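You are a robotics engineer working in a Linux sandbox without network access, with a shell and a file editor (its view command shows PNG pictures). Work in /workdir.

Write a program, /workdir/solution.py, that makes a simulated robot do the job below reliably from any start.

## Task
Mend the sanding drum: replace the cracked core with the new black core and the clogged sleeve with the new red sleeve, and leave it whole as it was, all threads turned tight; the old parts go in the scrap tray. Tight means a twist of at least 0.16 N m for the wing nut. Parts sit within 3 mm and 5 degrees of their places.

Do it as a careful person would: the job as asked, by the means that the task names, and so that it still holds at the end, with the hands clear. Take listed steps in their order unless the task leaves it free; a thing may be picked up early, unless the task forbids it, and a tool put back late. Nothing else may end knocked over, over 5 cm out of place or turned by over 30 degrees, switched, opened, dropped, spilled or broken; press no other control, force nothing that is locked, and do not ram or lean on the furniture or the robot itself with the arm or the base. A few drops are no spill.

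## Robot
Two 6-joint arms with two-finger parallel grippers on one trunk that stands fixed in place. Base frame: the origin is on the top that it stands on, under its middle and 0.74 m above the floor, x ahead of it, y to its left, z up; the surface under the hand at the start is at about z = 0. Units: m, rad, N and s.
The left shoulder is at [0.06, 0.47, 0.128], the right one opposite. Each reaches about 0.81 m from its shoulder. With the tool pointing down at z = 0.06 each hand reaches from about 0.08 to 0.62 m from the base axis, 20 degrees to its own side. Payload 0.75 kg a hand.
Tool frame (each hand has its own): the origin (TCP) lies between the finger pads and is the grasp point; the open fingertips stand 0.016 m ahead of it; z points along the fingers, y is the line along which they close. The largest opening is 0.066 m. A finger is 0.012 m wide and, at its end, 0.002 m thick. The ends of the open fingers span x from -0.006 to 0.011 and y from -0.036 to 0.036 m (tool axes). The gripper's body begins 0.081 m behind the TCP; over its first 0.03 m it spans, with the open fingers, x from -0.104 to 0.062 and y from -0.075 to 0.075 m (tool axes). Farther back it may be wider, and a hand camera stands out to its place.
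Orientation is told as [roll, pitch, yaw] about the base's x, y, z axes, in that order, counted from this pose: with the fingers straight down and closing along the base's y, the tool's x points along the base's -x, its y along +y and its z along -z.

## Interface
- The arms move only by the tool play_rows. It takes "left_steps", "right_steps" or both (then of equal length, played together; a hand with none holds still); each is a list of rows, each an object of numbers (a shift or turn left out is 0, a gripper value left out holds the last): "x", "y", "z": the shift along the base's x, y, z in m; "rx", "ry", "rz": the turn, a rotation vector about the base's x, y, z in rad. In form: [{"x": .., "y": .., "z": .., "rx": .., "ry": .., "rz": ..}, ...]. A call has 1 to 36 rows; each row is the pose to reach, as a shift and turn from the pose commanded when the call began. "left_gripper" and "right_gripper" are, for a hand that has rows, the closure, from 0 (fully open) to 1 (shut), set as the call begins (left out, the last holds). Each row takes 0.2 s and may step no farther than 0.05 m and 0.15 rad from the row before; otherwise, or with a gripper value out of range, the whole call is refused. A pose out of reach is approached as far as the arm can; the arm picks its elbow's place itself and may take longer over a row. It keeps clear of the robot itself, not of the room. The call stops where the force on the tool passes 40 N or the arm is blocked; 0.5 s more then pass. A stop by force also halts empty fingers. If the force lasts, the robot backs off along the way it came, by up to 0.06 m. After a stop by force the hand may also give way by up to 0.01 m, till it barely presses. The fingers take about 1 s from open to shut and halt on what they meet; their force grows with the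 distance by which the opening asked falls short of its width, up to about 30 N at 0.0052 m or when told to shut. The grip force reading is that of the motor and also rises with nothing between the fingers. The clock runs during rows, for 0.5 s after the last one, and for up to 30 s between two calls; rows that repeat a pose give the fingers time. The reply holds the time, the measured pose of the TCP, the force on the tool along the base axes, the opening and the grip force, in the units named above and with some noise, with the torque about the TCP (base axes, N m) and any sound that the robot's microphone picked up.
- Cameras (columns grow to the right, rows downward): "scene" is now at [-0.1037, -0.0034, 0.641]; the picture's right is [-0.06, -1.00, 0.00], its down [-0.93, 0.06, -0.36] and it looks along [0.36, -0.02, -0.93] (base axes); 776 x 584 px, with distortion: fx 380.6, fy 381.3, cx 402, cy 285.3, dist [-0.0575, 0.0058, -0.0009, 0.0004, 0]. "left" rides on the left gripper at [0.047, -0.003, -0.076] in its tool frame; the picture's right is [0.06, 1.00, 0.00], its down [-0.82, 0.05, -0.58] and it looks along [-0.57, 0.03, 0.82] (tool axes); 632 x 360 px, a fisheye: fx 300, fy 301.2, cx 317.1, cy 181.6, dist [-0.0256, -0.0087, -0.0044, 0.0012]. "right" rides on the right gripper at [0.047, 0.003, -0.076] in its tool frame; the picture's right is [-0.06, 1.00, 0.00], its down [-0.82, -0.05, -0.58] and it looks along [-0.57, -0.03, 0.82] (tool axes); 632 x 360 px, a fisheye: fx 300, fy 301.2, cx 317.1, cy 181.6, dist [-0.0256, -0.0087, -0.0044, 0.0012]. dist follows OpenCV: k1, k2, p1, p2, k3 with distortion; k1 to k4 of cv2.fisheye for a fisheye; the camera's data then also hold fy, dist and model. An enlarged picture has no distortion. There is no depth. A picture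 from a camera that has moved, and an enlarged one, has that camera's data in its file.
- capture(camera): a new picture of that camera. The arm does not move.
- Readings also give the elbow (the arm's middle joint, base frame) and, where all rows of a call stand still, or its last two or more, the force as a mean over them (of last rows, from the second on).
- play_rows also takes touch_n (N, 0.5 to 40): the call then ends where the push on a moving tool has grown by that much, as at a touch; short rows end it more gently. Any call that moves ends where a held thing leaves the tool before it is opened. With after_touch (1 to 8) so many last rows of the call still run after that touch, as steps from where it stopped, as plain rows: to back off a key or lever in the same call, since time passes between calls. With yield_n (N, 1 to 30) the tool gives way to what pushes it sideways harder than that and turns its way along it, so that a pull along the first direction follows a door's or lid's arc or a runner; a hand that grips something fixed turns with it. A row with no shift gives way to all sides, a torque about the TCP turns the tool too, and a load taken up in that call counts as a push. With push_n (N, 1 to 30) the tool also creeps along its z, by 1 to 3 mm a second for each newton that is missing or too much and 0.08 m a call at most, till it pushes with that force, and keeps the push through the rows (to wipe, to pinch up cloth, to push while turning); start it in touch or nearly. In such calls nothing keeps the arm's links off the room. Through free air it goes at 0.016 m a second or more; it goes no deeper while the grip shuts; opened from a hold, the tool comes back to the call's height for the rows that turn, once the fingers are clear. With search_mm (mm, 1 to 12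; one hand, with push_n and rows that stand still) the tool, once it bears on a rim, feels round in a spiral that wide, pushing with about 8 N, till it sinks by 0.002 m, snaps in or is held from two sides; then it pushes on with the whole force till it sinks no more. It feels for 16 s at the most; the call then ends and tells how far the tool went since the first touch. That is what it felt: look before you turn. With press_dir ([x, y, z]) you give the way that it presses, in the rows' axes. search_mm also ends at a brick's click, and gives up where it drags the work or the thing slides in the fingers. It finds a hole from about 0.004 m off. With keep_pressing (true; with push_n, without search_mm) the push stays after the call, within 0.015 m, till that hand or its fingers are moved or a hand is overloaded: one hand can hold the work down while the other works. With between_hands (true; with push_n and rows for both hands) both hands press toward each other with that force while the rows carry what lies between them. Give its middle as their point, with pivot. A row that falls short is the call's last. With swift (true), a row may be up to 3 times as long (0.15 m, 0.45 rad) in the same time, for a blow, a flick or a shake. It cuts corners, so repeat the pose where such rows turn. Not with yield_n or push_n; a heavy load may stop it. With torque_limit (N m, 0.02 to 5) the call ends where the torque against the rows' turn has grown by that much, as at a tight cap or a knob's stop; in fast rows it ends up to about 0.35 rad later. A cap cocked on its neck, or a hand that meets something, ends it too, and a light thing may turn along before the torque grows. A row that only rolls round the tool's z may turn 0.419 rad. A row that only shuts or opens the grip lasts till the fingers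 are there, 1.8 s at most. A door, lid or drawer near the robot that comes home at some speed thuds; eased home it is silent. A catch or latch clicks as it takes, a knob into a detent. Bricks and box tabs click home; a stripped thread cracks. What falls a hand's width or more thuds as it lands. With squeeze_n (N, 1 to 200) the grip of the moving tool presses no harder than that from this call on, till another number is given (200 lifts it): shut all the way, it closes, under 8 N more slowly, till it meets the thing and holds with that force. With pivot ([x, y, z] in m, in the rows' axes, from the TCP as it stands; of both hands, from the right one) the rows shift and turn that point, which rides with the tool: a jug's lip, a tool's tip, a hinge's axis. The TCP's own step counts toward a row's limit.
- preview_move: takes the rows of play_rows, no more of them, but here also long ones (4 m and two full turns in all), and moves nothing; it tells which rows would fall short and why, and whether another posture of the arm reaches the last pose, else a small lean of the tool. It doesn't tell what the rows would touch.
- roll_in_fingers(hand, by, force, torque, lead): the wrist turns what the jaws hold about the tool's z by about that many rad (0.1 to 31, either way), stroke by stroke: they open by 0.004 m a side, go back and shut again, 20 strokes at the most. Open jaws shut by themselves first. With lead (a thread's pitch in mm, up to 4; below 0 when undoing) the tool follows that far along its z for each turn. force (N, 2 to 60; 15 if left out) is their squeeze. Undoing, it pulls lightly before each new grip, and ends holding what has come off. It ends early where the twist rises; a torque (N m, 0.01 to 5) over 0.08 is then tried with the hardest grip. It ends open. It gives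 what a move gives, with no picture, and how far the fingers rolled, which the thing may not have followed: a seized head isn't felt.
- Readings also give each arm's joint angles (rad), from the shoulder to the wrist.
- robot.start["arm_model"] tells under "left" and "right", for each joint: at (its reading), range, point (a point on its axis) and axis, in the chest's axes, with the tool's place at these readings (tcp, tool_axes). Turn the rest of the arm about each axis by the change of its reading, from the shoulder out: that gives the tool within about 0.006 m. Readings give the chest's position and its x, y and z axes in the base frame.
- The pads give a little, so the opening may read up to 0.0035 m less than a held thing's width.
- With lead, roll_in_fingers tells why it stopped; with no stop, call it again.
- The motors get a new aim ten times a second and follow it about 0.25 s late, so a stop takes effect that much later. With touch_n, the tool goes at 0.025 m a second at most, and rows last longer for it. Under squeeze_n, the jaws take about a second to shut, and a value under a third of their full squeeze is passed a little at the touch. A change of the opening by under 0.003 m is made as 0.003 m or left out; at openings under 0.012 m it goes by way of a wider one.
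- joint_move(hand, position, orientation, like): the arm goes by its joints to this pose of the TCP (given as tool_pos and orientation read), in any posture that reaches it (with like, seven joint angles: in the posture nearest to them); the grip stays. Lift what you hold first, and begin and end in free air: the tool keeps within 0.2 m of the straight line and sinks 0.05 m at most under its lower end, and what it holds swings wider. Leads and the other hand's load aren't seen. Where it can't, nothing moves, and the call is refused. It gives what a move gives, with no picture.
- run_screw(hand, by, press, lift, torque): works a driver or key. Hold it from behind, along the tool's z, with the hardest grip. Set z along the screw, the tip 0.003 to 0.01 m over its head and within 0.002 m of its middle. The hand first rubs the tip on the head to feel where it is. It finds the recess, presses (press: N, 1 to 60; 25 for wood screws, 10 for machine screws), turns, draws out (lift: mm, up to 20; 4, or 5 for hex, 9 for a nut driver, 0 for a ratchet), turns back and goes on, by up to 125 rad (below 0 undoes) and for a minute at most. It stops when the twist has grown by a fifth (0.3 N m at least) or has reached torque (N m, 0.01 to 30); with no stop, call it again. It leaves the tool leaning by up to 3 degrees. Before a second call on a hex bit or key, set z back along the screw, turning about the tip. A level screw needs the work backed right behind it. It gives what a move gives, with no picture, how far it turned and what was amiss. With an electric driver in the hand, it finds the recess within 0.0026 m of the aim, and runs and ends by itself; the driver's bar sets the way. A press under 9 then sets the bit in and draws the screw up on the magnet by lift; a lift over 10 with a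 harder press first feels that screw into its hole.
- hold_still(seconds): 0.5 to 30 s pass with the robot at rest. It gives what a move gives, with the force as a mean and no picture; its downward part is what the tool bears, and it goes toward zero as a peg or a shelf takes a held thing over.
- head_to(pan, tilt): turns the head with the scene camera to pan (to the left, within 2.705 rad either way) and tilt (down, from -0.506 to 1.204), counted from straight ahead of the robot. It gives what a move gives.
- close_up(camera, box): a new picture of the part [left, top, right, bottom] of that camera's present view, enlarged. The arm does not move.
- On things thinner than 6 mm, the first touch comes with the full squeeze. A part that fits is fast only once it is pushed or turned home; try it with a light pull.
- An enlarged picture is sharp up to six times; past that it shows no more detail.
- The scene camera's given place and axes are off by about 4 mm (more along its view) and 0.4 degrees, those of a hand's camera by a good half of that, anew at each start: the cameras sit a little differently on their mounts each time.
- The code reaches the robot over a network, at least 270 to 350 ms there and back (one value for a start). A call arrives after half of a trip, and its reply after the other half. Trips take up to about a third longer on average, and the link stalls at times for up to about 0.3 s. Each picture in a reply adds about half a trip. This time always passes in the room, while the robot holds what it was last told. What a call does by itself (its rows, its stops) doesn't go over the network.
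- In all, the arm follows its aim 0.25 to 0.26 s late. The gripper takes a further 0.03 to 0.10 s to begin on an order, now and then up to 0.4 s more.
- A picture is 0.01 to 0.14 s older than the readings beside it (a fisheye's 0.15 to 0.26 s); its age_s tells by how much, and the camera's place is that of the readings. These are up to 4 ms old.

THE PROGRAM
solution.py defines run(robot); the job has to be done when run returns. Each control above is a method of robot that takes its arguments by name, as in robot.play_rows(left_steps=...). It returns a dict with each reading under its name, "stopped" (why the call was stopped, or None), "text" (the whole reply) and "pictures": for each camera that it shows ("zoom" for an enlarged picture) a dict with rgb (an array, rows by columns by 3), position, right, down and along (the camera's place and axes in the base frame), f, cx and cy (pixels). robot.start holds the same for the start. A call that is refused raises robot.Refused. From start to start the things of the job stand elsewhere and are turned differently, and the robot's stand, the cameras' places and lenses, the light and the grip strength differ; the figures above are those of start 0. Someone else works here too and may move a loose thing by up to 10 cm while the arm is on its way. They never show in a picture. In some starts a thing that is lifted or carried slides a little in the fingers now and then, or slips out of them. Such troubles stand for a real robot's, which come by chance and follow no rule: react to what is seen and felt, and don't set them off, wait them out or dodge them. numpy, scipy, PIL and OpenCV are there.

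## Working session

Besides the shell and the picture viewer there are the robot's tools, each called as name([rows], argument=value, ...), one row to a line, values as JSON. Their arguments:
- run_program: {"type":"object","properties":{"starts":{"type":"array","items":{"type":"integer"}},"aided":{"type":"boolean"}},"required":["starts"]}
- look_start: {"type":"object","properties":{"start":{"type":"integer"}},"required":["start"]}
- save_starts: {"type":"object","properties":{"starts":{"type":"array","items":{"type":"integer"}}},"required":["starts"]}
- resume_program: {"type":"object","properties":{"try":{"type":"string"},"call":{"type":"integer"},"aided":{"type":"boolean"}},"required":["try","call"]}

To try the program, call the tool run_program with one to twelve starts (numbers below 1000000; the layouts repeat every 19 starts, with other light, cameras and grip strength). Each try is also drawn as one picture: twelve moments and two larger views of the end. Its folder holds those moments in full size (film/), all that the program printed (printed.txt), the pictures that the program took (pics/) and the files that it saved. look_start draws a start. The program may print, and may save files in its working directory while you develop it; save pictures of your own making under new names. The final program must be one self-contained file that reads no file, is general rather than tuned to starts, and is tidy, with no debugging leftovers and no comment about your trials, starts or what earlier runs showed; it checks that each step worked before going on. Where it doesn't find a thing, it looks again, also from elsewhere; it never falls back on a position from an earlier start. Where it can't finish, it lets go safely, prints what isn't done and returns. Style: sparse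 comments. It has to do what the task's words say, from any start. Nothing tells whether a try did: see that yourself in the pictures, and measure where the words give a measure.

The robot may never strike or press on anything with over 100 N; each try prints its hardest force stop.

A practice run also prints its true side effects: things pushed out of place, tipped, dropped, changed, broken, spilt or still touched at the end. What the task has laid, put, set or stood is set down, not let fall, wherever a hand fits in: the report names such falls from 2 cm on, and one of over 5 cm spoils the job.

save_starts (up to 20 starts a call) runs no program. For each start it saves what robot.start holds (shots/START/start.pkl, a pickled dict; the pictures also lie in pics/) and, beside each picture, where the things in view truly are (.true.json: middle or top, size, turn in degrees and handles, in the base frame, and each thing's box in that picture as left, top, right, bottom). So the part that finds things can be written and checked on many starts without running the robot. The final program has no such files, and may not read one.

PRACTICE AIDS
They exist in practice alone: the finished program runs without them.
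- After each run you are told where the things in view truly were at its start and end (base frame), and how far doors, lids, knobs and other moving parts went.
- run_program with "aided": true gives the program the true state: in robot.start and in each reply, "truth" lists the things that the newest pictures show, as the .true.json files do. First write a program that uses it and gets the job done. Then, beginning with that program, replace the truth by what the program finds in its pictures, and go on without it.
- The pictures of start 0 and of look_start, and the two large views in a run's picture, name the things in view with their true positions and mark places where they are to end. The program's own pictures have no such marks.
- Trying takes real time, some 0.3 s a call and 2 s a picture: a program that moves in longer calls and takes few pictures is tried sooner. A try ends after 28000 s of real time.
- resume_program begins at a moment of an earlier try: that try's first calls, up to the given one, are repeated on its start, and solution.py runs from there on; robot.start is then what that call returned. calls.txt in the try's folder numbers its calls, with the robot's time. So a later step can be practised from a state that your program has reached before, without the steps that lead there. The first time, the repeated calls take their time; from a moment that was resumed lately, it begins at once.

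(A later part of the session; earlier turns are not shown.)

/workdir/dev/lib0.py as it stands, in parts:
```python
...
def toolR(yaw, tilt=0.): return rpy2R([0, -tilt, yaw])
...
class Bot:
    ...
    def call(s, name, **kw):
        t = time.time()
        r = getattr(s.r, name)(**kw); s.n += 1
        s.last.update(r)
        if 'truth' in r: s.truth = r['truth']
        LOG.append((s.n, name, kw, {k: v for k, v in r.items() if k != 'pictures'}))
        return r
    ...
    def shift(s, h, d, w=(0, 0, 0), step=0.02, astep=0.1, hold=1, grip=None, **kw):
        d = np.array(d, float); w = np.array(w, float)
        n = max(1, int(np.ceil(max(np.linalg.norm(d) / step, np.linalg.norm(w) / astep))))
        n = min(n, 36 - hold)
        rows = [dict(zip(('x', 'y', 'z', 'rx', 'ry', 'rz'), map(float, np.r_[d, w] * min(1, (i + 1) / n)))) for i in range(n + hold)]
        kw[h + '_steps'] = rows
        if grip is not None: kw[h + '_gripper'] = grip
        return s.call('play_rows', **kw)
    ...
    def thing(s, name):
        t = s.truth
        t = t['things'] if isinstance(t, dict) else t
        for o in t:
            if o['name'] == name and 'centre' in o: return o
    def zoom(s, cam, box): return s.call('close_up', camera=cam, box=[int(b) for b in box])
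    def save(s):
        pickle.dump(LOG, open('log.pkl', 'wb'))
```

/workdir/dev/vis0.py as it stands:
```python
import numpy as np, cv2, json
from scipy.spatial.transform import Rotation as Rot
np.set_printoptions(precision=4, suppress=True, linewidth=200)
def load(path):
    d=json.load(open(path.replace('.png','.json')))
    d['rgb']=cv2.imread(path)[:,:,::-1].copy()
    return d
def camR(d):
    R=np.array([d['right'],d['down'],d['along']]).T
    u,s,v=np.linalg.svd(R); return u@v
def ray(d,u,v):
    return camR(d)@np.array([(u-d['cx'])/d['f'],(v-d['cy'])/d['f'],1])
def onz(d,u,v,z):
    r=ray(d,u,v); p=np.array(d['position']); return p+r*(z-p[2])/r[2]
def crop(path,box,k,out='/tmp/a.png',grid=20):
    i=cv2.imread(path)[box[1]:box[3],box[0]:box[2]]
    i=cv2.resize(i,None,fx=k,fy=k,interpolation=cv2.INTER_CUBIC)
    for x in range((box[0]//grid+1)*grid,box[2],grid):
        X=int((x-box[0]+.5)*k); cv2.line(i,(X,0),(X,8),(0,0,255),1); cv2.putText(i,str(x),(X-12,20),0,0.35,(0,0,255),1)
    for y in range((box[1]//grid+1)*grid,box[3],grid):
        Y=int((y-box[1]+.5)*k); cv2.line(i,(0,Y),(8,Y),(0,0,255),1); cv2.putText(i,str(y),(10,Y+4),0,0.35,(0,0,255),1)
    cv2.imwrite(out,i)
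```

View /tmp/a.png

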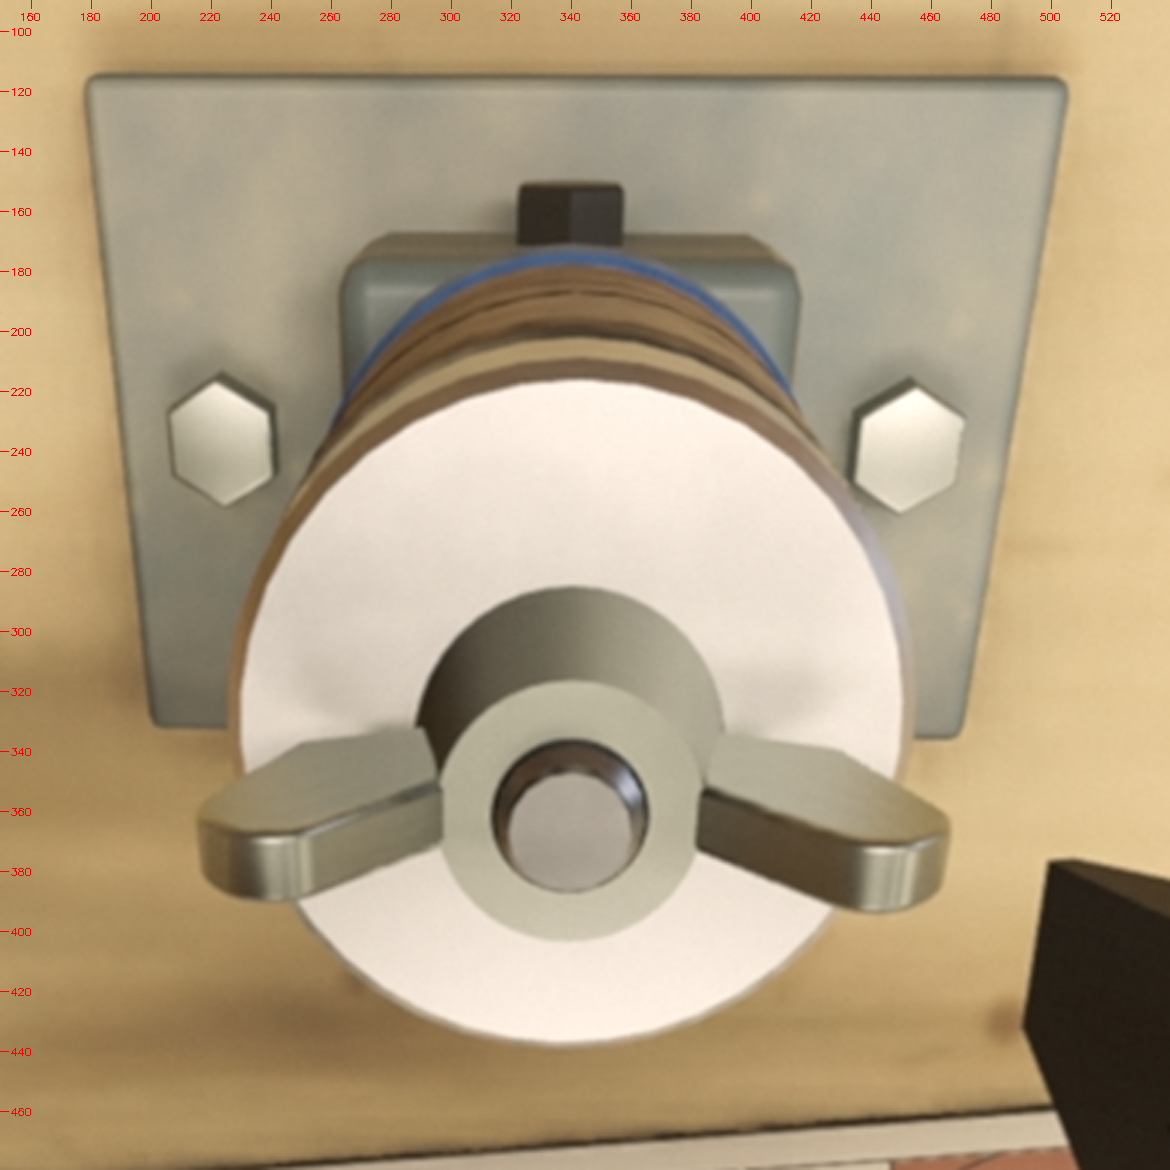

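```bash
cd /workdir/dev; cat > kin0.py <<'EOF'
import numpy as np
from scipy.spatial.transform import Rotation as Rot
R0 = np.diag([-1., 1., -1.])
def rpy2R(o): return Rot.from_euler('xyz', o).as_matrix() @ R0
def rv(R): return Rot.from_matrix(R).as_rotvec()
def ex(v): return Rot.from_rotvec(v).as_matrix()
class Chain:
    def __init__(s, start, h):
        m = start['arm_model'][h]; s.idx = [i for i in range(7) if np.linalg.norm(m['axis'][i]) > .5]
        C = np.array(start['chest axes']).T; o = np.array(start['chest position'])
        s.q0 = np.array(m['at'])[s.idx]; s.lim = np.array(m['range'])[s.idx]
        s.pt = np.array(m['point'])[s.idx] @ C.T + o
        ax = np.array(m['axis'])[s.idx] @ C.T; s.ax = ax / np.linalg.norm(ax, axis=1)[:, None]
        s.tcp = C @ m['tcp'] + o; s.R = Rot.from_matrix(C @ np.array(m['tool_axes']).T).as_matrix()
    def fk(s, q):
        R = np.eye(3); t = np.zeros(3); A = []; P = []
        for a, p, d in zip(s.ax, s.pt, q - s.q0):
            A.append(R @ a); P.append(R @ p + t)
            E = ex(a * d); t = t + R @ (p - E @ p); R = R @ E
        p = R @ s.tcp + t; A = np.array(A)
        return p, R @ s.R, np.vstack([np.cross(A, p - np.array(P)).T, A.T])
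    def ik(s, p, R, q):
        q = np.array(q, float)
        for i in range(50):
            p1, R1, J = s.fk(q); e = np.r_[p - p1, rv(R @ R1.T)]
            if np.abs(e).max() < 1e-7: break
            d = np.linalg.solve(J.T @ J + 1e-6 * np.eye(6), J.T @ e); q += d * min(1, .3 / np.abs(d).max())
        return q
EOF
python3 -c "
from kin0 import *
import pickle
np.set_printoptions(precision=1, suppress=True, linewidth=200)
st=pickle.load(open('../shots/0/start.pkl','rb')); L=pickle.load(open('../runs/003_start0/log.pkl','rb'))
h='right'; c=Chain(st,h); p=np.array(st[h+'_tool_pos']); R=rpy2R(st[h+'_orientation'])
for n,name,kw,r in L:
    if name!='play_rows': continue
    w=kw[h+'_steps'][-1]; p=p+[w['x'],w['y'],w['z']]; R=ex([w['rx'],w['ry'],w['rz']])@R
    q=np.array(r[h+'_joint angles'])[c.idx]; qc=c.ik(p,R,q); pf,Rf,J=c.fk(q)
    tau=J.T@np.r_[r[h+'_force'],r[h+'_torque']]
    print(n,q*1000,'cmd-q',(qc-q)*1000,'dp',(p-r[h+'_tool_pos'])*1000,'fk',(pf-r[h+'_tool_pos'])*1000,'tau',np.array2string(tau,precision=2))
"
```

```text
1 [1281.  510.  737.   -9. 1908. 1276.] cmd-q [-5.4 -4.5 -4.4  9.9 -4.3 -0.9] dp [1.3 0.2 3.4] fk [ 0.4 -0.3 -0. ] tau [ 0.28  1.19  3.05  0.21  2.49 -0.04]
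2 [1278.  511.  721.   -5. 1911. 1276.] cmd-q [-8.6 -9.3  6.  15.3 -9.8 -2. ] dp [ 1.1 -0.3  3.4] fk [-0.1 -0.1  0.6] tau [ 0.09  1.15  3.03 -0.    2.51  0.06]
3 [1276.  513.  719.   -2. 1913. 1274.] cmd-q [ -8.5 -16.6  17.1  17.3 -17.2  -0.3] dp [ 0.7 -0.8  3.4] fk [ 0.1 -0.1  0.2] tau [-0.02 -0.08  0.99 -0.06  1.25  0.07]
4 [1274.  513.  744.    3. 1892. 1274.] cmd-q [ -7.2 -22.8   2.7  15.2  -2.9  -0.2] dp [ 0.4 -3.  10.4] fk [ 0.7 -0.3  0.1] tau [ 0.2  -1.26 -3.09  0.02 -2.48  0.01]
5 [1274.  511.  723.    3. 1915. 1274.] cmd-q [ -7.6 -28.   11.   14.5 -13.6  -0.6] dp [ 0.7 -2.8 10.9] fk [ 0.5 -0.4  0.6] tau [ 0.1   1.21  1.7  -0.03  1.    0.02]
7 [1272.  456.  963.    3. 1726. 1274.] cmd-q [ -5.8 -34.9   9.4  13.   -8.6  -4.2] dp [-0.1 -3.1 14.1] fk [ 0.6 -0.1  0.1] tau [-0.05 -0.54 -3.67 -0.05 -3.11 -0.02]
8 [1272.  447.  965.    3. 1726. 1274.] cmd-q [ -3.3 -30.3   3.5  10.3  -5.4  -4.1] dp [-0.5 -2.4 13.6] fk [ 0.7 -0.2  0.1] tau [-0.37  0.   -2.24 -0.19 -2.1  -0.  ]
9 [1272.  447.  965.    3. 1726. 1274.] cmd-q [ -1.7 -25.5  -2.5   9.4  -1.3  -4.6] dp [-0.9 -1.7 12.8] fk [ 0.7 -0.2 -0.2] tau [ 0.12  1.07  0.04  0.04 -0.69  0.03]
11 [1276.  443. 1075.    2. 1627. 1274.] cmd-q [ -3.8 -32.8   9.    8.8  -7.7  -6.2] dp [-0.3 -2.2 13.7] fk [0.3 0.  0.6] tau [-0.1  -0.41 -3.53  0.03 -2.84  0.02]
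12 [1276.  436. 1084.   -2. 1618. 1274.] cmd-q [ -4.2 -30.9   5.2  10.2  -3.8  -6.8] dp [-0.5 -2.5 13.2] fk [ 0.2 -0.3 -0.1] tau [-0.15 -0.96 -3.92 -0.02 -2.87  0.01]
13 [1276.  436. 1084.   -2. 1627. 1274.] cmd-q [ -5.3 -29.2   4.   13.1  -9.3  -7.6] dp [-0.1 -1.4 12.7] fk [ 0.3 -0.6 -0.1] tau [-0.3   1.78  1.17 -0.08 -0.05 -0.03]
18 [1276.  435. 1082.   -2. 1627. 1274.] cmd-q [ -7.3 -26.9   4.1  13.2  -8.6  -9.6] dp [ 0.8 -1.3 11.6] fk [ 0.2 -0.2 -0.1] tau [-0.31  1.13  0.35 -0.08 -0.42  0.01]
19 [1276.  435. 1082.   -3. 1627. 1274.] cmd-q [ -9.3 -25.7   2.1  14.3  -7.8 -11.6] dp [ 1.7 -1.4 11.3] fk [ 0.3 -0.4 -0.4] tau [ 0.09  1.33  0.86  0.11 -0.06  0.01]
20 [1274.  435. 1082.   -3. 1628. 1272.] cmd-q [ -9.3 -24.4   0.1  14.3  -8.  -11.6] dp [ 1.6 -0.7 10.9] fk [ 0.1 -0.1 -0.8] tau [ 0.06  1.07  0.89  0.08  0.22 -0.  ]
21 [1272.  433. 1080.   -3. 1628. 1272.] cmd-q [ -9.3 -21.1   0.1  14.4  -7.3 -13.6] dp [ 2.3 -0.7 10.7] fk [ 0.8 -0.2  0.6] tau [ 0.01  1.37  0.51  0.07 -0.29  0.02]
22 [1271.  433. 1080.   -3. 1628. 1269.] cmd-q [-10.3 -19.8  -2.   14.4  -6.5 -12.6] dp [ 1.6 -0.3 10.6] fk [-0.5  0.1  0.5] tau [0.58 0.54 0.77 0.27 0.32 0.02]
23 [1269.  433. 1080.   -3. 1628. 1269.] cmd-q [-10.3 -18.6  -4.   14.5  -5.7 -14.6] dp [ 2.4 -0.3 10.4] fk [ 0.3 -0.2  0.3] tau [0.15 0.88 0.68 0.1  0.   0.02]
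24 [1267.  433. 1080.   -3. 1628. 1265.] cmd-q [-10.3 -17.2  -6.1  14.6  -4.9 -12.6] dp [ 2.   0.3 10.1] fk [-0.2  0.1 -0. ] tau [0.39 1.52 1.72 0.24 0.59 0.05]
25 [1264.  433. 1077.   -3. 1628. 1264.] cmd-q [ -9.3 -15.9  -5.2  14.6  -4.1 -13.6] dp [1.8 0.2 9.1] fk [ 0.1  0.1 -0.1] tau [-0.13  1.26  2.15 -0.04  1.1   0.  ]
26 [1264.  433. 1073.   -3. 1632. 1264.] cmd-q [ -7.3 -17.2   0.9  14.6  -8.9 -11.6] dp [1.  0.2 8.4] fk [0.3 0.  0.4] tau [-0.25  1.26  1.28 -0.04  0.4  -0.01]
27 [1265.  433. 1073.   -3. 1632. 1264.] cmd-q [ -6.3 -18.6   3.   14.5  -9.7  -9.6] dp [ 0.4 -0.   8.2] fk [ 0.2 -0.   0.2] tau [-0.38  0.56  0.61 -0.11  0.19 -0.02]
28 [1265.  433. 1073.   -3. 1632. 1264.] cmd-q [ -4.3 -19.8   5.   14.4 -10.5  -7.6] dp [-0.5 -0.3  8. ] fk [ 0.3 -0.3 -0. ] tau [ 0.01  1.18  1.28  0.02  0.37 -0.02]
29 [1269.  433. 1073.   -3. 1632. 1265.] cmd-q [ -6.3 -21.1   7.1  14.4 -11.3  -6.6] dp [ 0.  -0.5  7.7] fk [-0.   0.  -0.3] tau [-0.05 -0.65 -1.8   0.05 -1.21  0.01]
30 [1271.  433. 1073.   -3. 1630. 1269.] cmd-q [ -6.3 -22.4   9.1  14.3 -10.   -8.6] dp [ 0.3 -1.1  8.1] fk [0.5 0.1 0.1] tau [-0.45 -0.85 -2.46 -0.15 -1.62 -0.02]
31 [1271.  431. 1075.   -3. 1630. 1269.] cmd-q [ -4.3 -21.7   9.1  14.3 -10.8  -6.6] dp [-0.6 -1.1  8.1] fk [ 0.5 -0.4  0.4] tau [-0.11 -0.96 -2.41 -0.02 -1.49 -0.03]
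32 [1274.  431. 1077.   -3. 1630. 1271.] cmd-q [ -5.3 -22.9   9.1  14.2 -11.6  -6.6] dp [-0.3 -1.2  8.4] fk [ 0.3 -0.4  0.1] tau [-0.38 -0.75 -2.59 -0.1  -1.82  0.01]
33 [1274.  431. 1080.   -3. 1628. 1271.] cmd-q [ -3.3 -24.2   8.   14.1 -10.3  -4.6] dp [-1.4 -0.7  9.3] fk [ 0.1 -0.   0.1] tau [ 0.13 -0.44 -2.7   0.11 -2.06 -0.04]
34 [1276.  431. 1080.   -3. 1628. 1272.] cmd-q [ -4.6 -20.2   1.7  14.1  -8.   -4.9] dp [-1.   0.2  9.2] fk [-0.4  0.1  0. ] tau [-0.53  0.68  0.82 -0.21  0.29 -0.01]
35 [1276.  431. 1075.   -3. 1630. 1274.] cmd-q [ -4.  -16.1   0.3  14.1  -7.6  -6.3] dp [-0.5  0.6  7.9] fk [0.3 0.  0.2] tau [ 0.36  1.58  2.46  0.19  1.22 -0.02]
36 [1278.  431. 1068.   -3. 1632. 1276.] cmd-q [ -5.4 -12.1   0.9  14.1  -7.2  -7.6] dp [0.1 0.8 5.8] fk [0.2 0.3 0.2] tau [-0.07  1.49  2.98 -0.04  1.72 -0.02]
37 [1278.  431. 1066.   -3. 1634. 1276.] cmd-q [-4.8 -8.  -3.6 14.1 -6.8 -7. ] dp [0.  1.2 5.3] fk [ 0.1 -0.3  0.3] tau [ 0.11  1.31  3.25  0.05  2.07 -0.05]
38 [1278.  435. 1054.   -3. 1639. 1276.] cmd-q [-4.2 -7.9  1.8 14.1 -9.4 -6.3] dp [-0.3  1.4  3. ] fk [ 0.2  0.2 -0.3] tau [-0.02  0.9   3.06  0.04  2.15 -0.02]
39 [1279.  435. 1054.   -3. 1639. 1276.] cmd-q [-4.5 -3.8 -4.8 14.  -6.9 -5.7] dp [0.2 2.1 3. ] fk [ 0.2  0.1 -0.3] tau [ 0.06  0.03  1.47  0.05  1.36 -0.05]
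40 [1279.  438. 1051.   -3. 1639. 1276.] cmd-q [-3.9 -2.6 -8.4 14.  -4.4 -5.1] dp [0.1 2.1 4. ] fk [ 0.3 -0.2  0.2] tau [-0.12  0.94  3.   -0.02  2.08 -0.02]
41 [1281.  445. 1038.   -3. 1644. 1278.] cmd-q [-5.3 -5.5 -2.1 14.  -6.9 -6.4] dp [0.3 1.4 3.9] fk [0.1 0.  0.6] tau [-0.07  1.08  3.04  0.    2.08 -0.03]
42 [1281.  445. 1038.   -3. 1644. 1278.] cmd-q [-5.9 -9.6  4.6 14.  -9.4 -7.1] dp [0.3 0.3 4. ] fk [ 0.1 -0.1  0.7] tau [ 0.16 -0.87 -1.73  0.07 -0.99 -0.03]
43 [1281.  447. 1040.   -3. 1644. 1278.] cmd-q [ -6.5 -15.8   9.2  14.  -11.9  -7.7] dp [ 0.3 -0.6  4.2] fk [ 0.1 -0.1 -0.7] tau [-0.01 -0.8  -1.3   0.01 -0.62 -0.02]
44 [1281.  445. 1044.   -3. 1642. 1278.] cmd-q [ -7.2 -17.9  11.8  14.1 -12.4  -8.3] dp [ 0.6 -0.9  5.8] fk [0.2 0.1 0.7] tau [ 0.12 -0.84 -2.06  0.07 -1.28 -0.01]
45 [1281.  445. 1051.   -3. 1639. 1278.] cmd-q [ -7.8 -22.   11.4  14.1 -11.8  -9. ] dp [ 0.7 -1.7  7.6] fk [ 0.1 -0.3  0.4] tau [ 0.45 -0.85 -2.63  0.2  -1.8   0.02]
46 [1281.  445. 1059.   -3. 1637. 1278.] cmd-q [ -8.4 -26.1   9.9  14.1 -12.2  -9.6] dp [ 0.6 -1.5 10. ] fk [-0.2 -0.1  0.4] tau [-0.04 -0.8  -3.   -0.03 -2.19  0.01]
47 [1281.  445. 1068.   -3. 1634. 1278.] cmd-q [ -9.  -30.1   7.3  14.1 -11.6 -10.3] dp [ 1.  -1.8 12.3] fk [-0.1 -0.3 -0. ] tau [-0.5  -0.4  -3.22 -0.19 -2.57  0.02]
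48 [1281.  445. 1070.   -3. 1632. 1278.] cmd-q [ -9.6 -34.2  11.7  14.1 -12.  -10.9] dp [ 1.  -2.3 12.9] fk [-0.1  0.2 -0. ] tau [ 0.15 -0.39 -3.4   0.05 -2.72 -0.  ]
49 [1281.  436. 1086.   -3. 1627. 1278.] cmd-q [-10.3 -29.2   2.   14.1  -9.3 -11.6] dp [ 1.6 -1.6 13.5] fk [-0.2 -0.5  0.1] tau [ 0.34 -0.45 -3.    0.16 -2.38 -0.02]
50 [1281.  436. 1086.   -3. 1627. 1278.] cmd-q [-10.3 -28.8  -1.8  14.1  -5.8 -11.5] dp [ 1.5 -1.5 14.2] fk [-0.3 -0.4 -0.2] tau [-0.18  0.55 -1.48 -0.05 -1.63 -0.  ]
51 [1281.  435. 1084.   -3. 1630. 1278.] cmd-q [-10.3 -27.5  -3.7  14.2  -5.2 -11.5] dp [ 1.6 -0.7 14.3] fk [-0.3  0.1  0. ] tau [-0.43  1.96  1.02 -0.13 -0.31  0.01]
52 [1281.  435. 1082.   -3. 1632. 1278.] cmd-q [-10.3 -27.1  -5.6  14.2  -3.7 -11.4] dp [ 1.7 -0.6 14.6] fk [-0.2  0.2 -0.1] tau [-0.05  2.1   1.39  0.01 -0.07  0.  ]
53 [1281.  435. 1077.   -3. 1637. 1278.] cmd-q [-10.3 -26.8  -4.6  14.2  -5.1 -11.4] dp [ 1.5 -0.8 13.5] fk [-0.5 -0.1 -0.7] tau [-0.36  1.48  1.11 -0.11  0.06  0.  ]
54 [1279.  433. 1075.   -3. 1639. 1278.] cmd-q [ -8.3 -24.4  -6.5  14.2  -3.5 -11.4] dp [ 1.5 -0.7 14.1] fk [ 0.4 -0.4  0.5] tau [ 0.22  1.36  0.68  0.12 -0.29  0.05]
55 [1279.  433. 1072.   -3. 1644. 1278.] cmd-q [ -8.3 -24.   -7.5  14.2  -4.9 -11.3] dp [ 1.8 -0.1 14.1] fk [ 0.6 -0.3  0.4] tau [-0.6   1.57  1.1  -0.21 -0.02  0.02]
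56 [1279.  433. 1072.   -3. 1644. 1278.] cmd-q [ -8.3 -23.5 -11.5  14.2  -1.3 -11.3] dp [ 1.8 -0.1 14.7] fk [ 0.6 -0.3 -0. ] tau [-0.23  1.34  1.05 -0.04  0.09  0.05]
57 [1279.  433. 1061.   -3. 1651. 1278.] cmd-q [ -8.3 -23.1  -4.6  14.2  -4.7 -11.2] dp [ 1.5 -0.3 12.4] fk [ 0.4  0.1 -0.1] tau [-0.15  1.36  1.52 -0.01  0.49  0.01]
58 [1279.  433. 1061.   -3. 1651. 1278.] cmd-q [ -8.3 -23.5  -0.5  14.2  -8.3 -11.3] dp [ 1.4 -0.4 11. ] fk [ 0.3 -0.  -0.5] tau [0.15 1.7  1.49 0.04 0.28 0.03]
59 [1279.  431. 1059.   -3. 1651. 1278.] cmd-q [ -8.3 -22.    5.5  14.2 -11.9 -11.3] dp [ 1.7 -0.5  9.6] fk [0.7 0.1 0.7] tau [ 0.26  1.28  1.47  0.11  0.56 -0.02]
60 [1279.  431. 1059.   -3. 1648. 1278.] cmd-q [ -8.3 -22.4   9.5  14.2 -12.5 -11.4] dp [ 1.2 -1.1  8.3] fk [0.4 0.  0.4] tau [ 0.08 -1.   -2.83  0.07 -1.88  0.05]
61 [1279.  431. 1065.   -3. 1644. 1278.] cmd-q [ -8.3 -22.8   7.4  14.2 -12.1 -11.4] dp [ 1.1 -1.1  8.9] fk [ 0.2 -0.2  0.2] tau [-0.02 -0.25 -2.28  0.   -1.78  0.01]
62 [1279.  431. 1068.   -3. 1642. 1278.] cmd-q [ -8.3 -23.1   8.4  14.2 -13.7 -11.4] dp [ 1.2 -1.   8.6] fk [ 0.3 -0.2  0. ] tau [ 0.12 -0.7  -2.64  0.06 -1.88  0.01]
63 [1279.  431. 1070.   -3. 1637. 1278.] cmd-q [ -8.3 -23.5  10.3  14.2 -12.2 -11.5] dp [ 0.7 -1.5  8.1] fk [-0.1 -0.1 -0.1] tau [-0.12 -1.17 -2.9  -0.02 -1.82  0.03]
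64 [1279.  431. 1070.   -3. 1637. 1278.] cmd-q [ -8.3 -23.8  14.2  14.1 -15.8 -11.5] dp [ 0.7 -1.4  7.2] fk [-0.1 -0.   0. ] tau [ 0.11 -0.7  -2.19  0.04 -1.46  0.02]
65 [1279.  429. 1080.   -3. 1628. 1278.] cmd-q [ -8.3 -22.2   8.   14.1 -10.3 -11.6] dp [ 0.9 -1.3  8.9] fk [ 0.1 -0.1  0.7] tau [-0.06 -1.12 -2.91 -0.03 -1.87  0.03]
```

```bash
cd /workdir/dev; cat > fit0.py <<'EOF'
import numpy as np, cv2
from scipy.spatial.transform import Rotation as Rot
def ex(v): return Rot.from_rotvec(v).as_matrix()
def rv(R): return Rot.from_matrix(R).as_rotvec()
def unit(v): return v / (np.linalg.norm(v, axis=-1, keepdims=True) + 1e-12)
def pose(R, p):
    T = np.eye(4); T[:3, :3] = R; T[:3, 3] = p; return T
def app(T, P): return np.asarray(P) @ T[:3, :3].T + T[:3, 3]
inv = np.linalg.inv
def Rz(a): return ex([0, 0, a])
class Shot:
    def __init__(s, pic):
        s.rgb = pic['rgb']; s.h, s.w = s.rgb.shape[:2]
        s.T = pose(Rot.from_matrix(np.array([pic['right'], pic['down'], pic['along']]).T).as_matrix(), pic['position'])
        s.f = np.array([pic['f'], pic.get('fy', pic['f'])]); s.c = np.array([pic['cx'], pic['cy']])
        s.model = pic.get('model'); s.dist = np.array(pic.get('dist', []), float)
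        s.img = cv2.GaussianBlur(s.rgb.astype(np.float32), (0, 0), 0.7)
        L = np.log(cv2.GaussianBlur(s.img, (0, 0), 0.8) + 12)
        lum = L.mean(2)
        s.cues = np.dstack([(L[..., 2] - L[..., 0]) * 4, -lum * 1.5, lum * 4, (L[..., 0] - L[..., 1]) * 3])
    def project(s, P):
        Q = (np.asarray(P) - s.T[:3, 3]) @ s.T[:3, :3]
        z = np.maximum(Q[..., 2:], 1e-4); x = Q[..., :2] / z
        if s.model == 'fisheye':
            r = np.linalg.norm(Q[..., :2], axis=-1, keepdims=True) + 1e-12; t = np.arctan2(r, Q[..., 2:])
            x = Q[..., :2] / r * t * (1 + sum(k * t ** (2 * i + 2) for i, k in enumerate(s.dist)))
        elif s.model:
            k1, k2, p1, p2, k3 = s.dist; r2 = np.minimum((x ** 2).sum(-1, keepdims=True), 3); u, v = x[..., :1], x[..., 1:]
            x = x * (1 + r2 * (k1 + r2 * (k2 + r2 * k3))) + np.concatenate([2 * p1 * u * v + p2 * (r2 + 2 * u * u), p1 * (r2 + 2 * v * v) + 2 * p2 * u * v], -1)
        return x * s.f + s.c
    def inside(s, U, m=4): return (U[..., 0] > m) & (U[..., 0] < s.w - 1 - m) & (U[..., 1] > m) & (U[..., 1] < s.h - 1 - m)
def sample(img, U):
    U = U.astype(np.float32); sh = U.shape[:-1]; U = U.reshape(sh[0], -1, 2)
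    return cv2.remap(img, U, None, cv2.INTER_LINEAR, borderMode=cv2.BORDER_REPLICATE).reshape(*sh, -1)
COOL, DARK, BRIGHT, RED, ANY = range(5)
def ring(r, z, n=72):
    a = (np.arange(n) + .5) * 2 * np.pi / n
    return np.c_[r * np.cos(a), r * np.sin(a), np.full(n, z)], np.c_[-np.sin(a), np.cos(a), np.zeros(n)]
def line(a, b, n):
    a, b = np.array(a, float), np.array(b, float)
    return a + np.outer((np.arange(n) + .5) / n, b - a), np.tile(unit(b - a), (n, 1))
def hits(P, eye, r, z0, z1):
    """Which sight lines from P to the eye pass through an upright cylinder."""
    d = eye - P; dz = np.where(np.abs(d[:, 2]) < 1e-9, 1e-9, d[:, 2])
    t0, t1 = np.sort([(z0 - P[:, 2]) / dz, (z1 - P[:, 2]) / dz], 0).clip(0, 1)
    t = (-(P[:, :2] * d[:, :2]).sum(1) / ((d[:, :2] ** 2).sum(1) + 1e-12)).clip(t0, t1)
    return (t1 > t0) & (np.linalg.norm(P[:, :2] + t[:, None] * d[:, :2], axis=1) < r)
def facing(P, eye):
    return (unit(P[:, :2]) * unit(eye - P)[:, :2]).sum(1)
def pack(edges):
    return [np.concatenate(x) for x in zip(*[(P[k], T[k], np.full(k.sum(), c), np.full(k.sum(), g)) for g, ((P, T), c, k) in enumerate(edges)])]
def measure(shot, U, N, cue, span):
    t = np.arange(-span - 4, span + 4.01, .5); Tn = N[:, ::-1] * [1, -1]
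    G = U[:, None] + t[:, None] * N[:, None]
    prof = sum(sample(shot.img, G + k * Tn[:, None]) for k in (-1.5, 0, 1.5)) / 3
    C = sample(shot.cues, G)[np.arange(len(U)), :, np.minimum(cue, 3)]
    mag = np.linalg.norm(prof[:, 2:] - prof[:, :-2], axis=2)[:, 6:-6]
    step = (C[:, :-16] + C[:, 3:-13] - C[:, 13:-3] - C[:, 16:]) / 2
    ev = np.where(cue[:, None] == ANY, 1, step.clip(0, 1))
    m = mag[:, 1:-1]; t = t[8:-8]
    score = np.sqrt(m) * ev * ((m >= mag[:, :-2]) & (m >= mag[:, 2:])) * np.exp(-(t / span) ** 2)
    k = score.argmax(1); i = np.arange(len(U)); a, b, c = mag[i, k], mag[i, k + 1], mag[i, k + 2]
    return t[k] + .25 * (a - c) / np.minimum(a - 2 * b + c, -1e-6), (score[i, k] > 0) & (ev[i, k] > .15) & (b > 3)
def outline(shot, model, T, hidden=None):
    P, D, cue, grp = pack(model(app(inv(T), shot.T[:3, 3])))
    P = app(T, P); U = shot.project(P); d = unit(shot.project(P + 1e-4 * D @ T[:3, :3].T) - U)
    k = shot.inside(U)
    if hidden is not None: k &= ~hidden(P)
    return P[k], U[k], (d[:, ::-1] * [-1, 1])[k], cue[k], grp[k]
def fit(shot, model, T, sigma, spans=(10, 6, 4, 3, 2, 2), hidden=None, prior=None):
    T0 = T if prior is None else prior; W = 1 / np.array(sigma) ** 2
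    for span in spans:
        P, U, N, cue, grp = outline(shot, model, T, hidden)
        if len(P) < 12: return T, 0., None
        t, ok = measure(shot, U, N, cue, span)
        dP = [np.tile(e, (len(P), 1)) for e in np.eye(3)] + [np.cross(e, P - T[:3, 3]) for e in np.eye(3)]
        J = np.array([((shot.project(P + 1e-5 * d) - U) * N).sum(1) / 1e-5 for d in dP]).T
        x0 = np.r_[T0[:3, 3] - T[:3, 3], rv(T0[:3, :3] @ T[:3, :3].T)]; x = np.zeros(6)
        for c in np.geomspace(span, max(.5, span / 4), 5):
            w = ok / (1 + ((t - J @ x) / c) ** 2) ** 2 / 4
            x = np.linalg.solve((J.T * w) @ J + np.diag(W), (J.T * w) @ t + W * x0)
        T = pose(ex(x[3:]) @ T[:3, :3], T[:3, 3] + x[:3])
    res = t - J @ x; good = ok & (np.abs(res) < 1.2)
    return T, good.mean(), (U + (J @ x)[:, None] * N, N, res, ok, grp)
def seek(shot, model, T, reach, scales=(1,), yaws=(0,), hidden=None, best=1):
    out = []; eye = shot.T[:3, 3]; st = max(2., reach / 20); g = np.arange(-reach, reach + 1, st)
    S = np.stack(np.meshgrid(g, g), -1).reshape(-1, 2); cues = cv2.GaussianBlur(shot.cues, (0, 0), st * .4)
    for sc in scales:
        for a in yaws:
            T1 = pose(T[:3, :3] @ Rz(a), eye + (T[:3, 3] - eye) * sc)
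            P, U, N, cue, _ = outline(shot, model, T1, hidden); k = slice(None, None, max(1, len(P) // 80))
            P, U, N, cue = P[k], U[k], N[k], cue[k]
            if len(P) < 8: continue
            G = U[:, None] + S; d = (N * (st + 1))[:, None]
            D = (sample(cues, G - d) - sample(cues, G + d))[np.arange(len(U)), :, np.minimum(cue, 3)]
            v = np.where(cue[:, None] == ANY, np.abs(D), D).clip(-.2, .7).mean(0); i = v.argmax()
            c = P.mean(0); u = shot.project(c); B = shot.T[:3, :2].T
            B = B - np.outer(B @ unit(c - eye), unit(c - eye))
            m = np.linalg.solve(((shot.project(c + 1e-4 * B) - u) / 1e-4).T, S[i]) @ B
            out.append((v[i], pose(T1[:3, :3], T1[:3, 3] + m)))
    return [t for _, t in sorted(out, key=lambda o: -o[0])[:best]]
def draw(shot, infos, k=2):
    im = cv2.resize(shot.rgb[:, :, ::-1], None, fx=k, fy=k, interpolation=cv2.INTER_CUBIC)
    for info in infos:
        if info is None: continue
        U, N, res, ok, grp = info
        for u, n, r, o in zip(U, N, res, ok):
            cv2.circle(im, tuple(np.round(((u + .5) * k - .5) * 16).astype(int)), 20, (0, 255, 0) if o and abs(r) < 1.2 else (0, 0, 255), -1, cv2.LINE_AA, 4)
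    return im
def plate(eye, top=.136):
    E = []
    for n, a, b in (((1, 0), .04, .06), ((0, 1), .06, .04), ((-1, 0), .04, .06), ((0, -1), .06, .04)):
        n = np.array([*n, 0.]); t = np.array([-n[1], n[0], 0]); rho = .001
        c = n * (a - rho) + [0, 0, rho if eye @ n > a else .008 - rho]
        o = unit(np.cross(t, eye - c)); c = c + rho * o
        P, T = line(c - t * (b - .004), c + t * (b - .004), int(b * 600))
        E.append(((P, T), COOL, ~hits(P, eye, .0285, .06, top + .002) & ~hits(P, eye, .034, .008, .048)))
    return E
def drum(eye):
    E = plate(eye)
    P, T = ring(.0245, .136); E.append(((P, T), BRIGHT, np.ones(len(P), bool)))
    P, T = ring(.0265, .0628); E.append(((P, T), COOL, facing(P, eye) > .05))
    return E
EOF
python3 -c "
from fit0 import *
from vis0 import load
import time
np.set_printoptions(precision=2, suppress=True, linewidth=200)
ims=[]
for f in ['003_start0/pics/020_zoom.png','002_start0/pics/006_zoom.png']:
    t0=time.time()
    s=Shot(load('../runs/'+f)); T0=pose(np.eye(3),[.2,-.01,0])
    T=seek(s,plate,T0,70,scales=(.96,1,1.04),yaws=(-.07,0,.07))[0]
    sg=[.02]*3+[.1]*3
    T,q,info=fit(s,plate,T,sg); print(q,(T[:3,3]-T0[:3,3])*1000,np.degrees(rv(T[:3,:3])))
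    T,q,info=fit(s,drum,T,sg); print(q,(T[:3,3]-T0[:3,3])*1000,np.degrees(rv(T[:3,:3])),time.time()-t0)
    U,N,res,ok,grp=info
    print([(g,round(float(np.median(res[ok&(grp==g)])),2)) for g in set(grp.tolist()) if (ok&(grp==g)).any()])
    ims.append(draw(s,[info])[:1168,200:1200])
cv2.imwrite('/tmp/a.png',np.hstack(ims))
"
```

```text
1.0 [-6.   11.34  5.4 ] [ 1.89  0.49 -3.64]
0.9107142857142857 [-5.95 11.99  3.35] [ 2.21  0.28 -3.63] 0.135498046875
[(1, -0.12), (2, 0.02), (3, -0.19), (4, 0.06), (5, -0.01)]
1.0 [-2.07  3.44  2.56] [ 0.12 -1.    0.13]
0.812807881773399 [-2.19  3.44  2.49] [-0.   -0.32  0.11] 0.12235260009765625
[(0, 1.02), (1, 0.0), (2, 0.14), (3, -0.02), (4, -0.78), (5, 0.06)]
```

View /tmp/a.png

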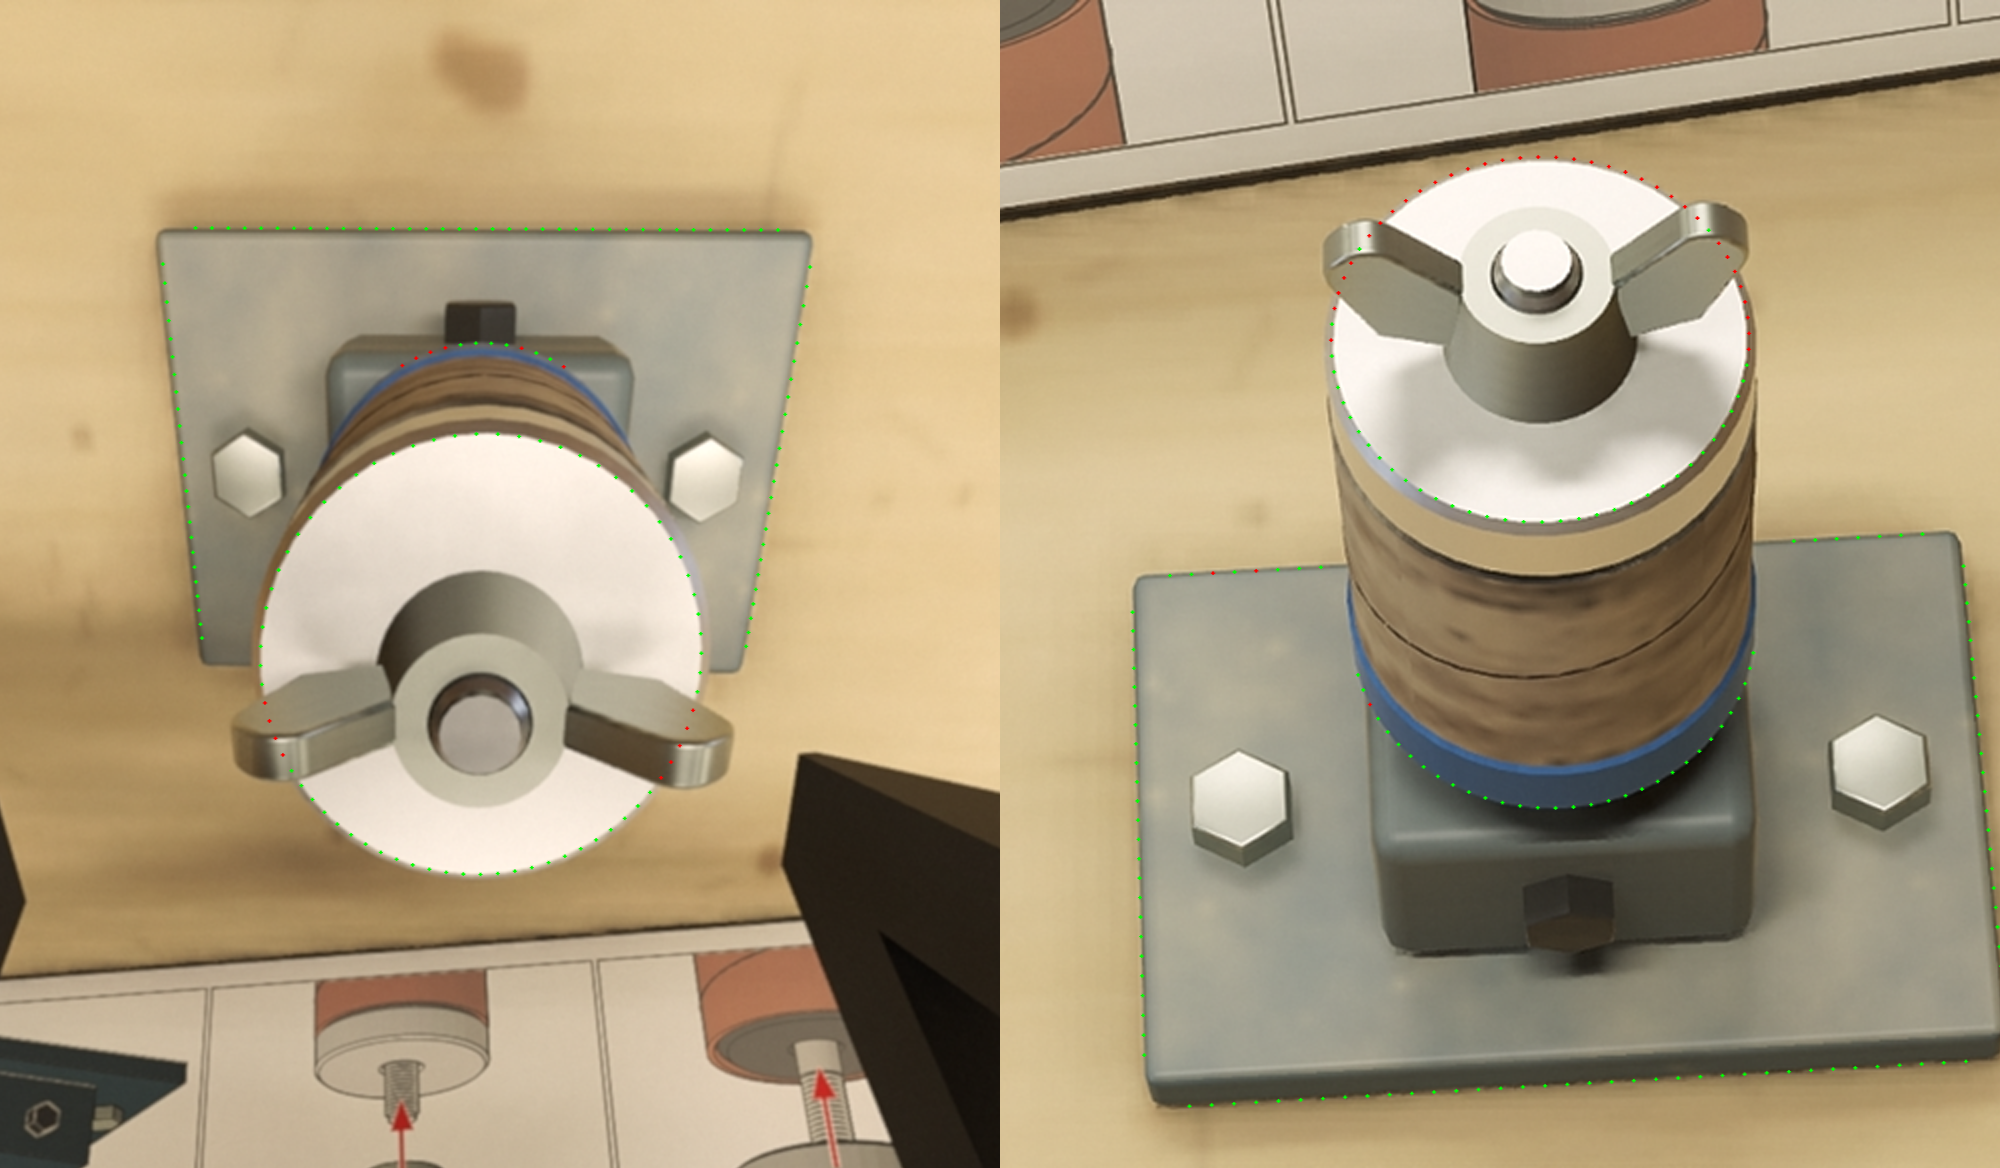

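```bash
cd /workdir/dev; cat > e2.py <<'EOF'
def run(robot):
    b = Bot(robot); h = 'right'; ch = Chain(robot.start, h)
    c = np.array(b.thing('wing nut')['centre'])
    cp, cR = b.pose(h)
    def cmd(p, R, **kw):
        nonlocal cp, cR
        r = b.shift(h, p - cp, rv(R @ cR.T), **kw); cp, cR = np.array(p), R
    def q(): return np.array(b.last[h + '_joint angles'])[ch.idx]
    def pic():
        b.call('hold_still', seconds=0.5); b.zoom(h, [187, 0, 447, 200])
    p0 = np.array([c[0] - .006, c[1] + .005, 0.215]); R = toolR(0)
    cmd(p0 + [0, 0, .05], R, step=.04); cmd(p0, R)
    qc = ch.ik(p0, R, q()); sg = np.array([1, 1, -1, 1, 1, 1]) * np.array([.7, 1, .7, 1, 1, 1])
    seq = list(range(1, 9)) + list(range(7, -9, -1)) + list(range(-7, 9)) + list(range(7, -1, -1))
    for i, k in enumerate(seq):
        p, R1, _ = ch.fk(qc + sg * k * .003); cmd(p, R1)
        print(b.n, k, np.round((qc + sg * k * .003 - q()) * 1000), np.round((q() - qc) * 1000), b.last[h + '_force'], b.last[h + '_torque'])
        if k % 4 == 0: pic()
    for yaw in (-45, -20, 20, 45, 70, 90, 120, 150, 180, 210):
        cmd(p0, toolR(np.radians(yaw)), astep=.15); pic()
    cmd(p0, toolR(np.radians(75)), astep=.15)
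    for tilt in (15, 30, 45):
        cmd(p0, toolR(np.radians(75), np.radians(tilt))); pic()
    b.save()
EOF
cat lib0.py kin0.py e2.py > ../solution.py
```

```text
(no output)
```

run_program(starts=[0])

```text
start 0: the program crashed; ended at 0 s after 0 calls; force stops 0; side effects: none; picture: runs/004_start0/film.png
truly, at the start (base frame, m): guide wheel middle [0.2, -0.01, 0.068], turned -90.0 degrees; black core middle [0.18, 0.303, 0.025], turned 166.0 degrees; red sleeve middle [0.007, 0.253, 0.025], turned -158.0 degrees; clamp washer middle [0.2, -0.01, 0.13], turned -90.0 degrees; wing nut middle [0.2, -0.01, 0.149], turned -90.0 degrees; cracked core middle [0.2, -0.01, 0.099], turned -90.0 degrees; clogged sleeve middle [0.2, -0.01, 0.099], turned -90.0 degrees; scrap tray top [0.161, -0.278, 0.004], turned -99.0 degrees; oil can middle [0.53, 0.52, 0.093], turned -60.0 degrees; scrap tray middle [0.161, -0.278, 0.018], turned -99.0 degrees
truly, at the end (base frame, m): guide wheel middle [0.2, -0.01, 0.068], turned -90.0 degrees; black core middle [0.18, 0.303, 0.025], turned 166.0 degrees; red sleeve middle [0.007, 0.253, 0.025], turned -158.0 degrees; clamp washer middle [0.2, -0.01, 0.13], turned -90.0 degrees; wing nut middle [0.2, -0.01, 0.149], turned -90.0 degrees; cracked core middle [0.2, -0.01, 0.099], turned -90.0 degrees; clogged sleeve middle [0.2, -0.01, 0.099], turned -90.0 degrees; scrap tray top [0.161, -0.278, 0.004], turned -99.0 degrees; oil can middle [0.53, 0.52, 0.093], turned -60.0 degrees; scrap tray middle [0.161, -0.278, 0.018], turned -99.0 degrees
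Traceback (most recent call last):
  File "solution.py", line 74, in run
    c = np.array(b.thing('wing nut')['centre'])
                 ~~~~~~~^^^^^^^^^^^^
  File "solution.py", line 39, in thing
    for o in t:
             ^
TypeError: 'NoneType' object is not iterable
```

```bash
cd /workdir; d=$(ls -d runs/* | tail -1); cat $d/printed.txt; ls $d/pics | grep png | tr '\n' ' '
```

```text
Traceback (most recent call last):
  File "solution.py", line 74, in run
    c = np.array(b.thing('wing nut')['centre'])
                 ~~~~~~~^^^^^^^^^^^^
  File "solution.py", line 39, in thing
    for o in t:
             ^
TypeError: 'NoneType' object is not iterable
000_left.png 000_right.png 000_scene.png 
```

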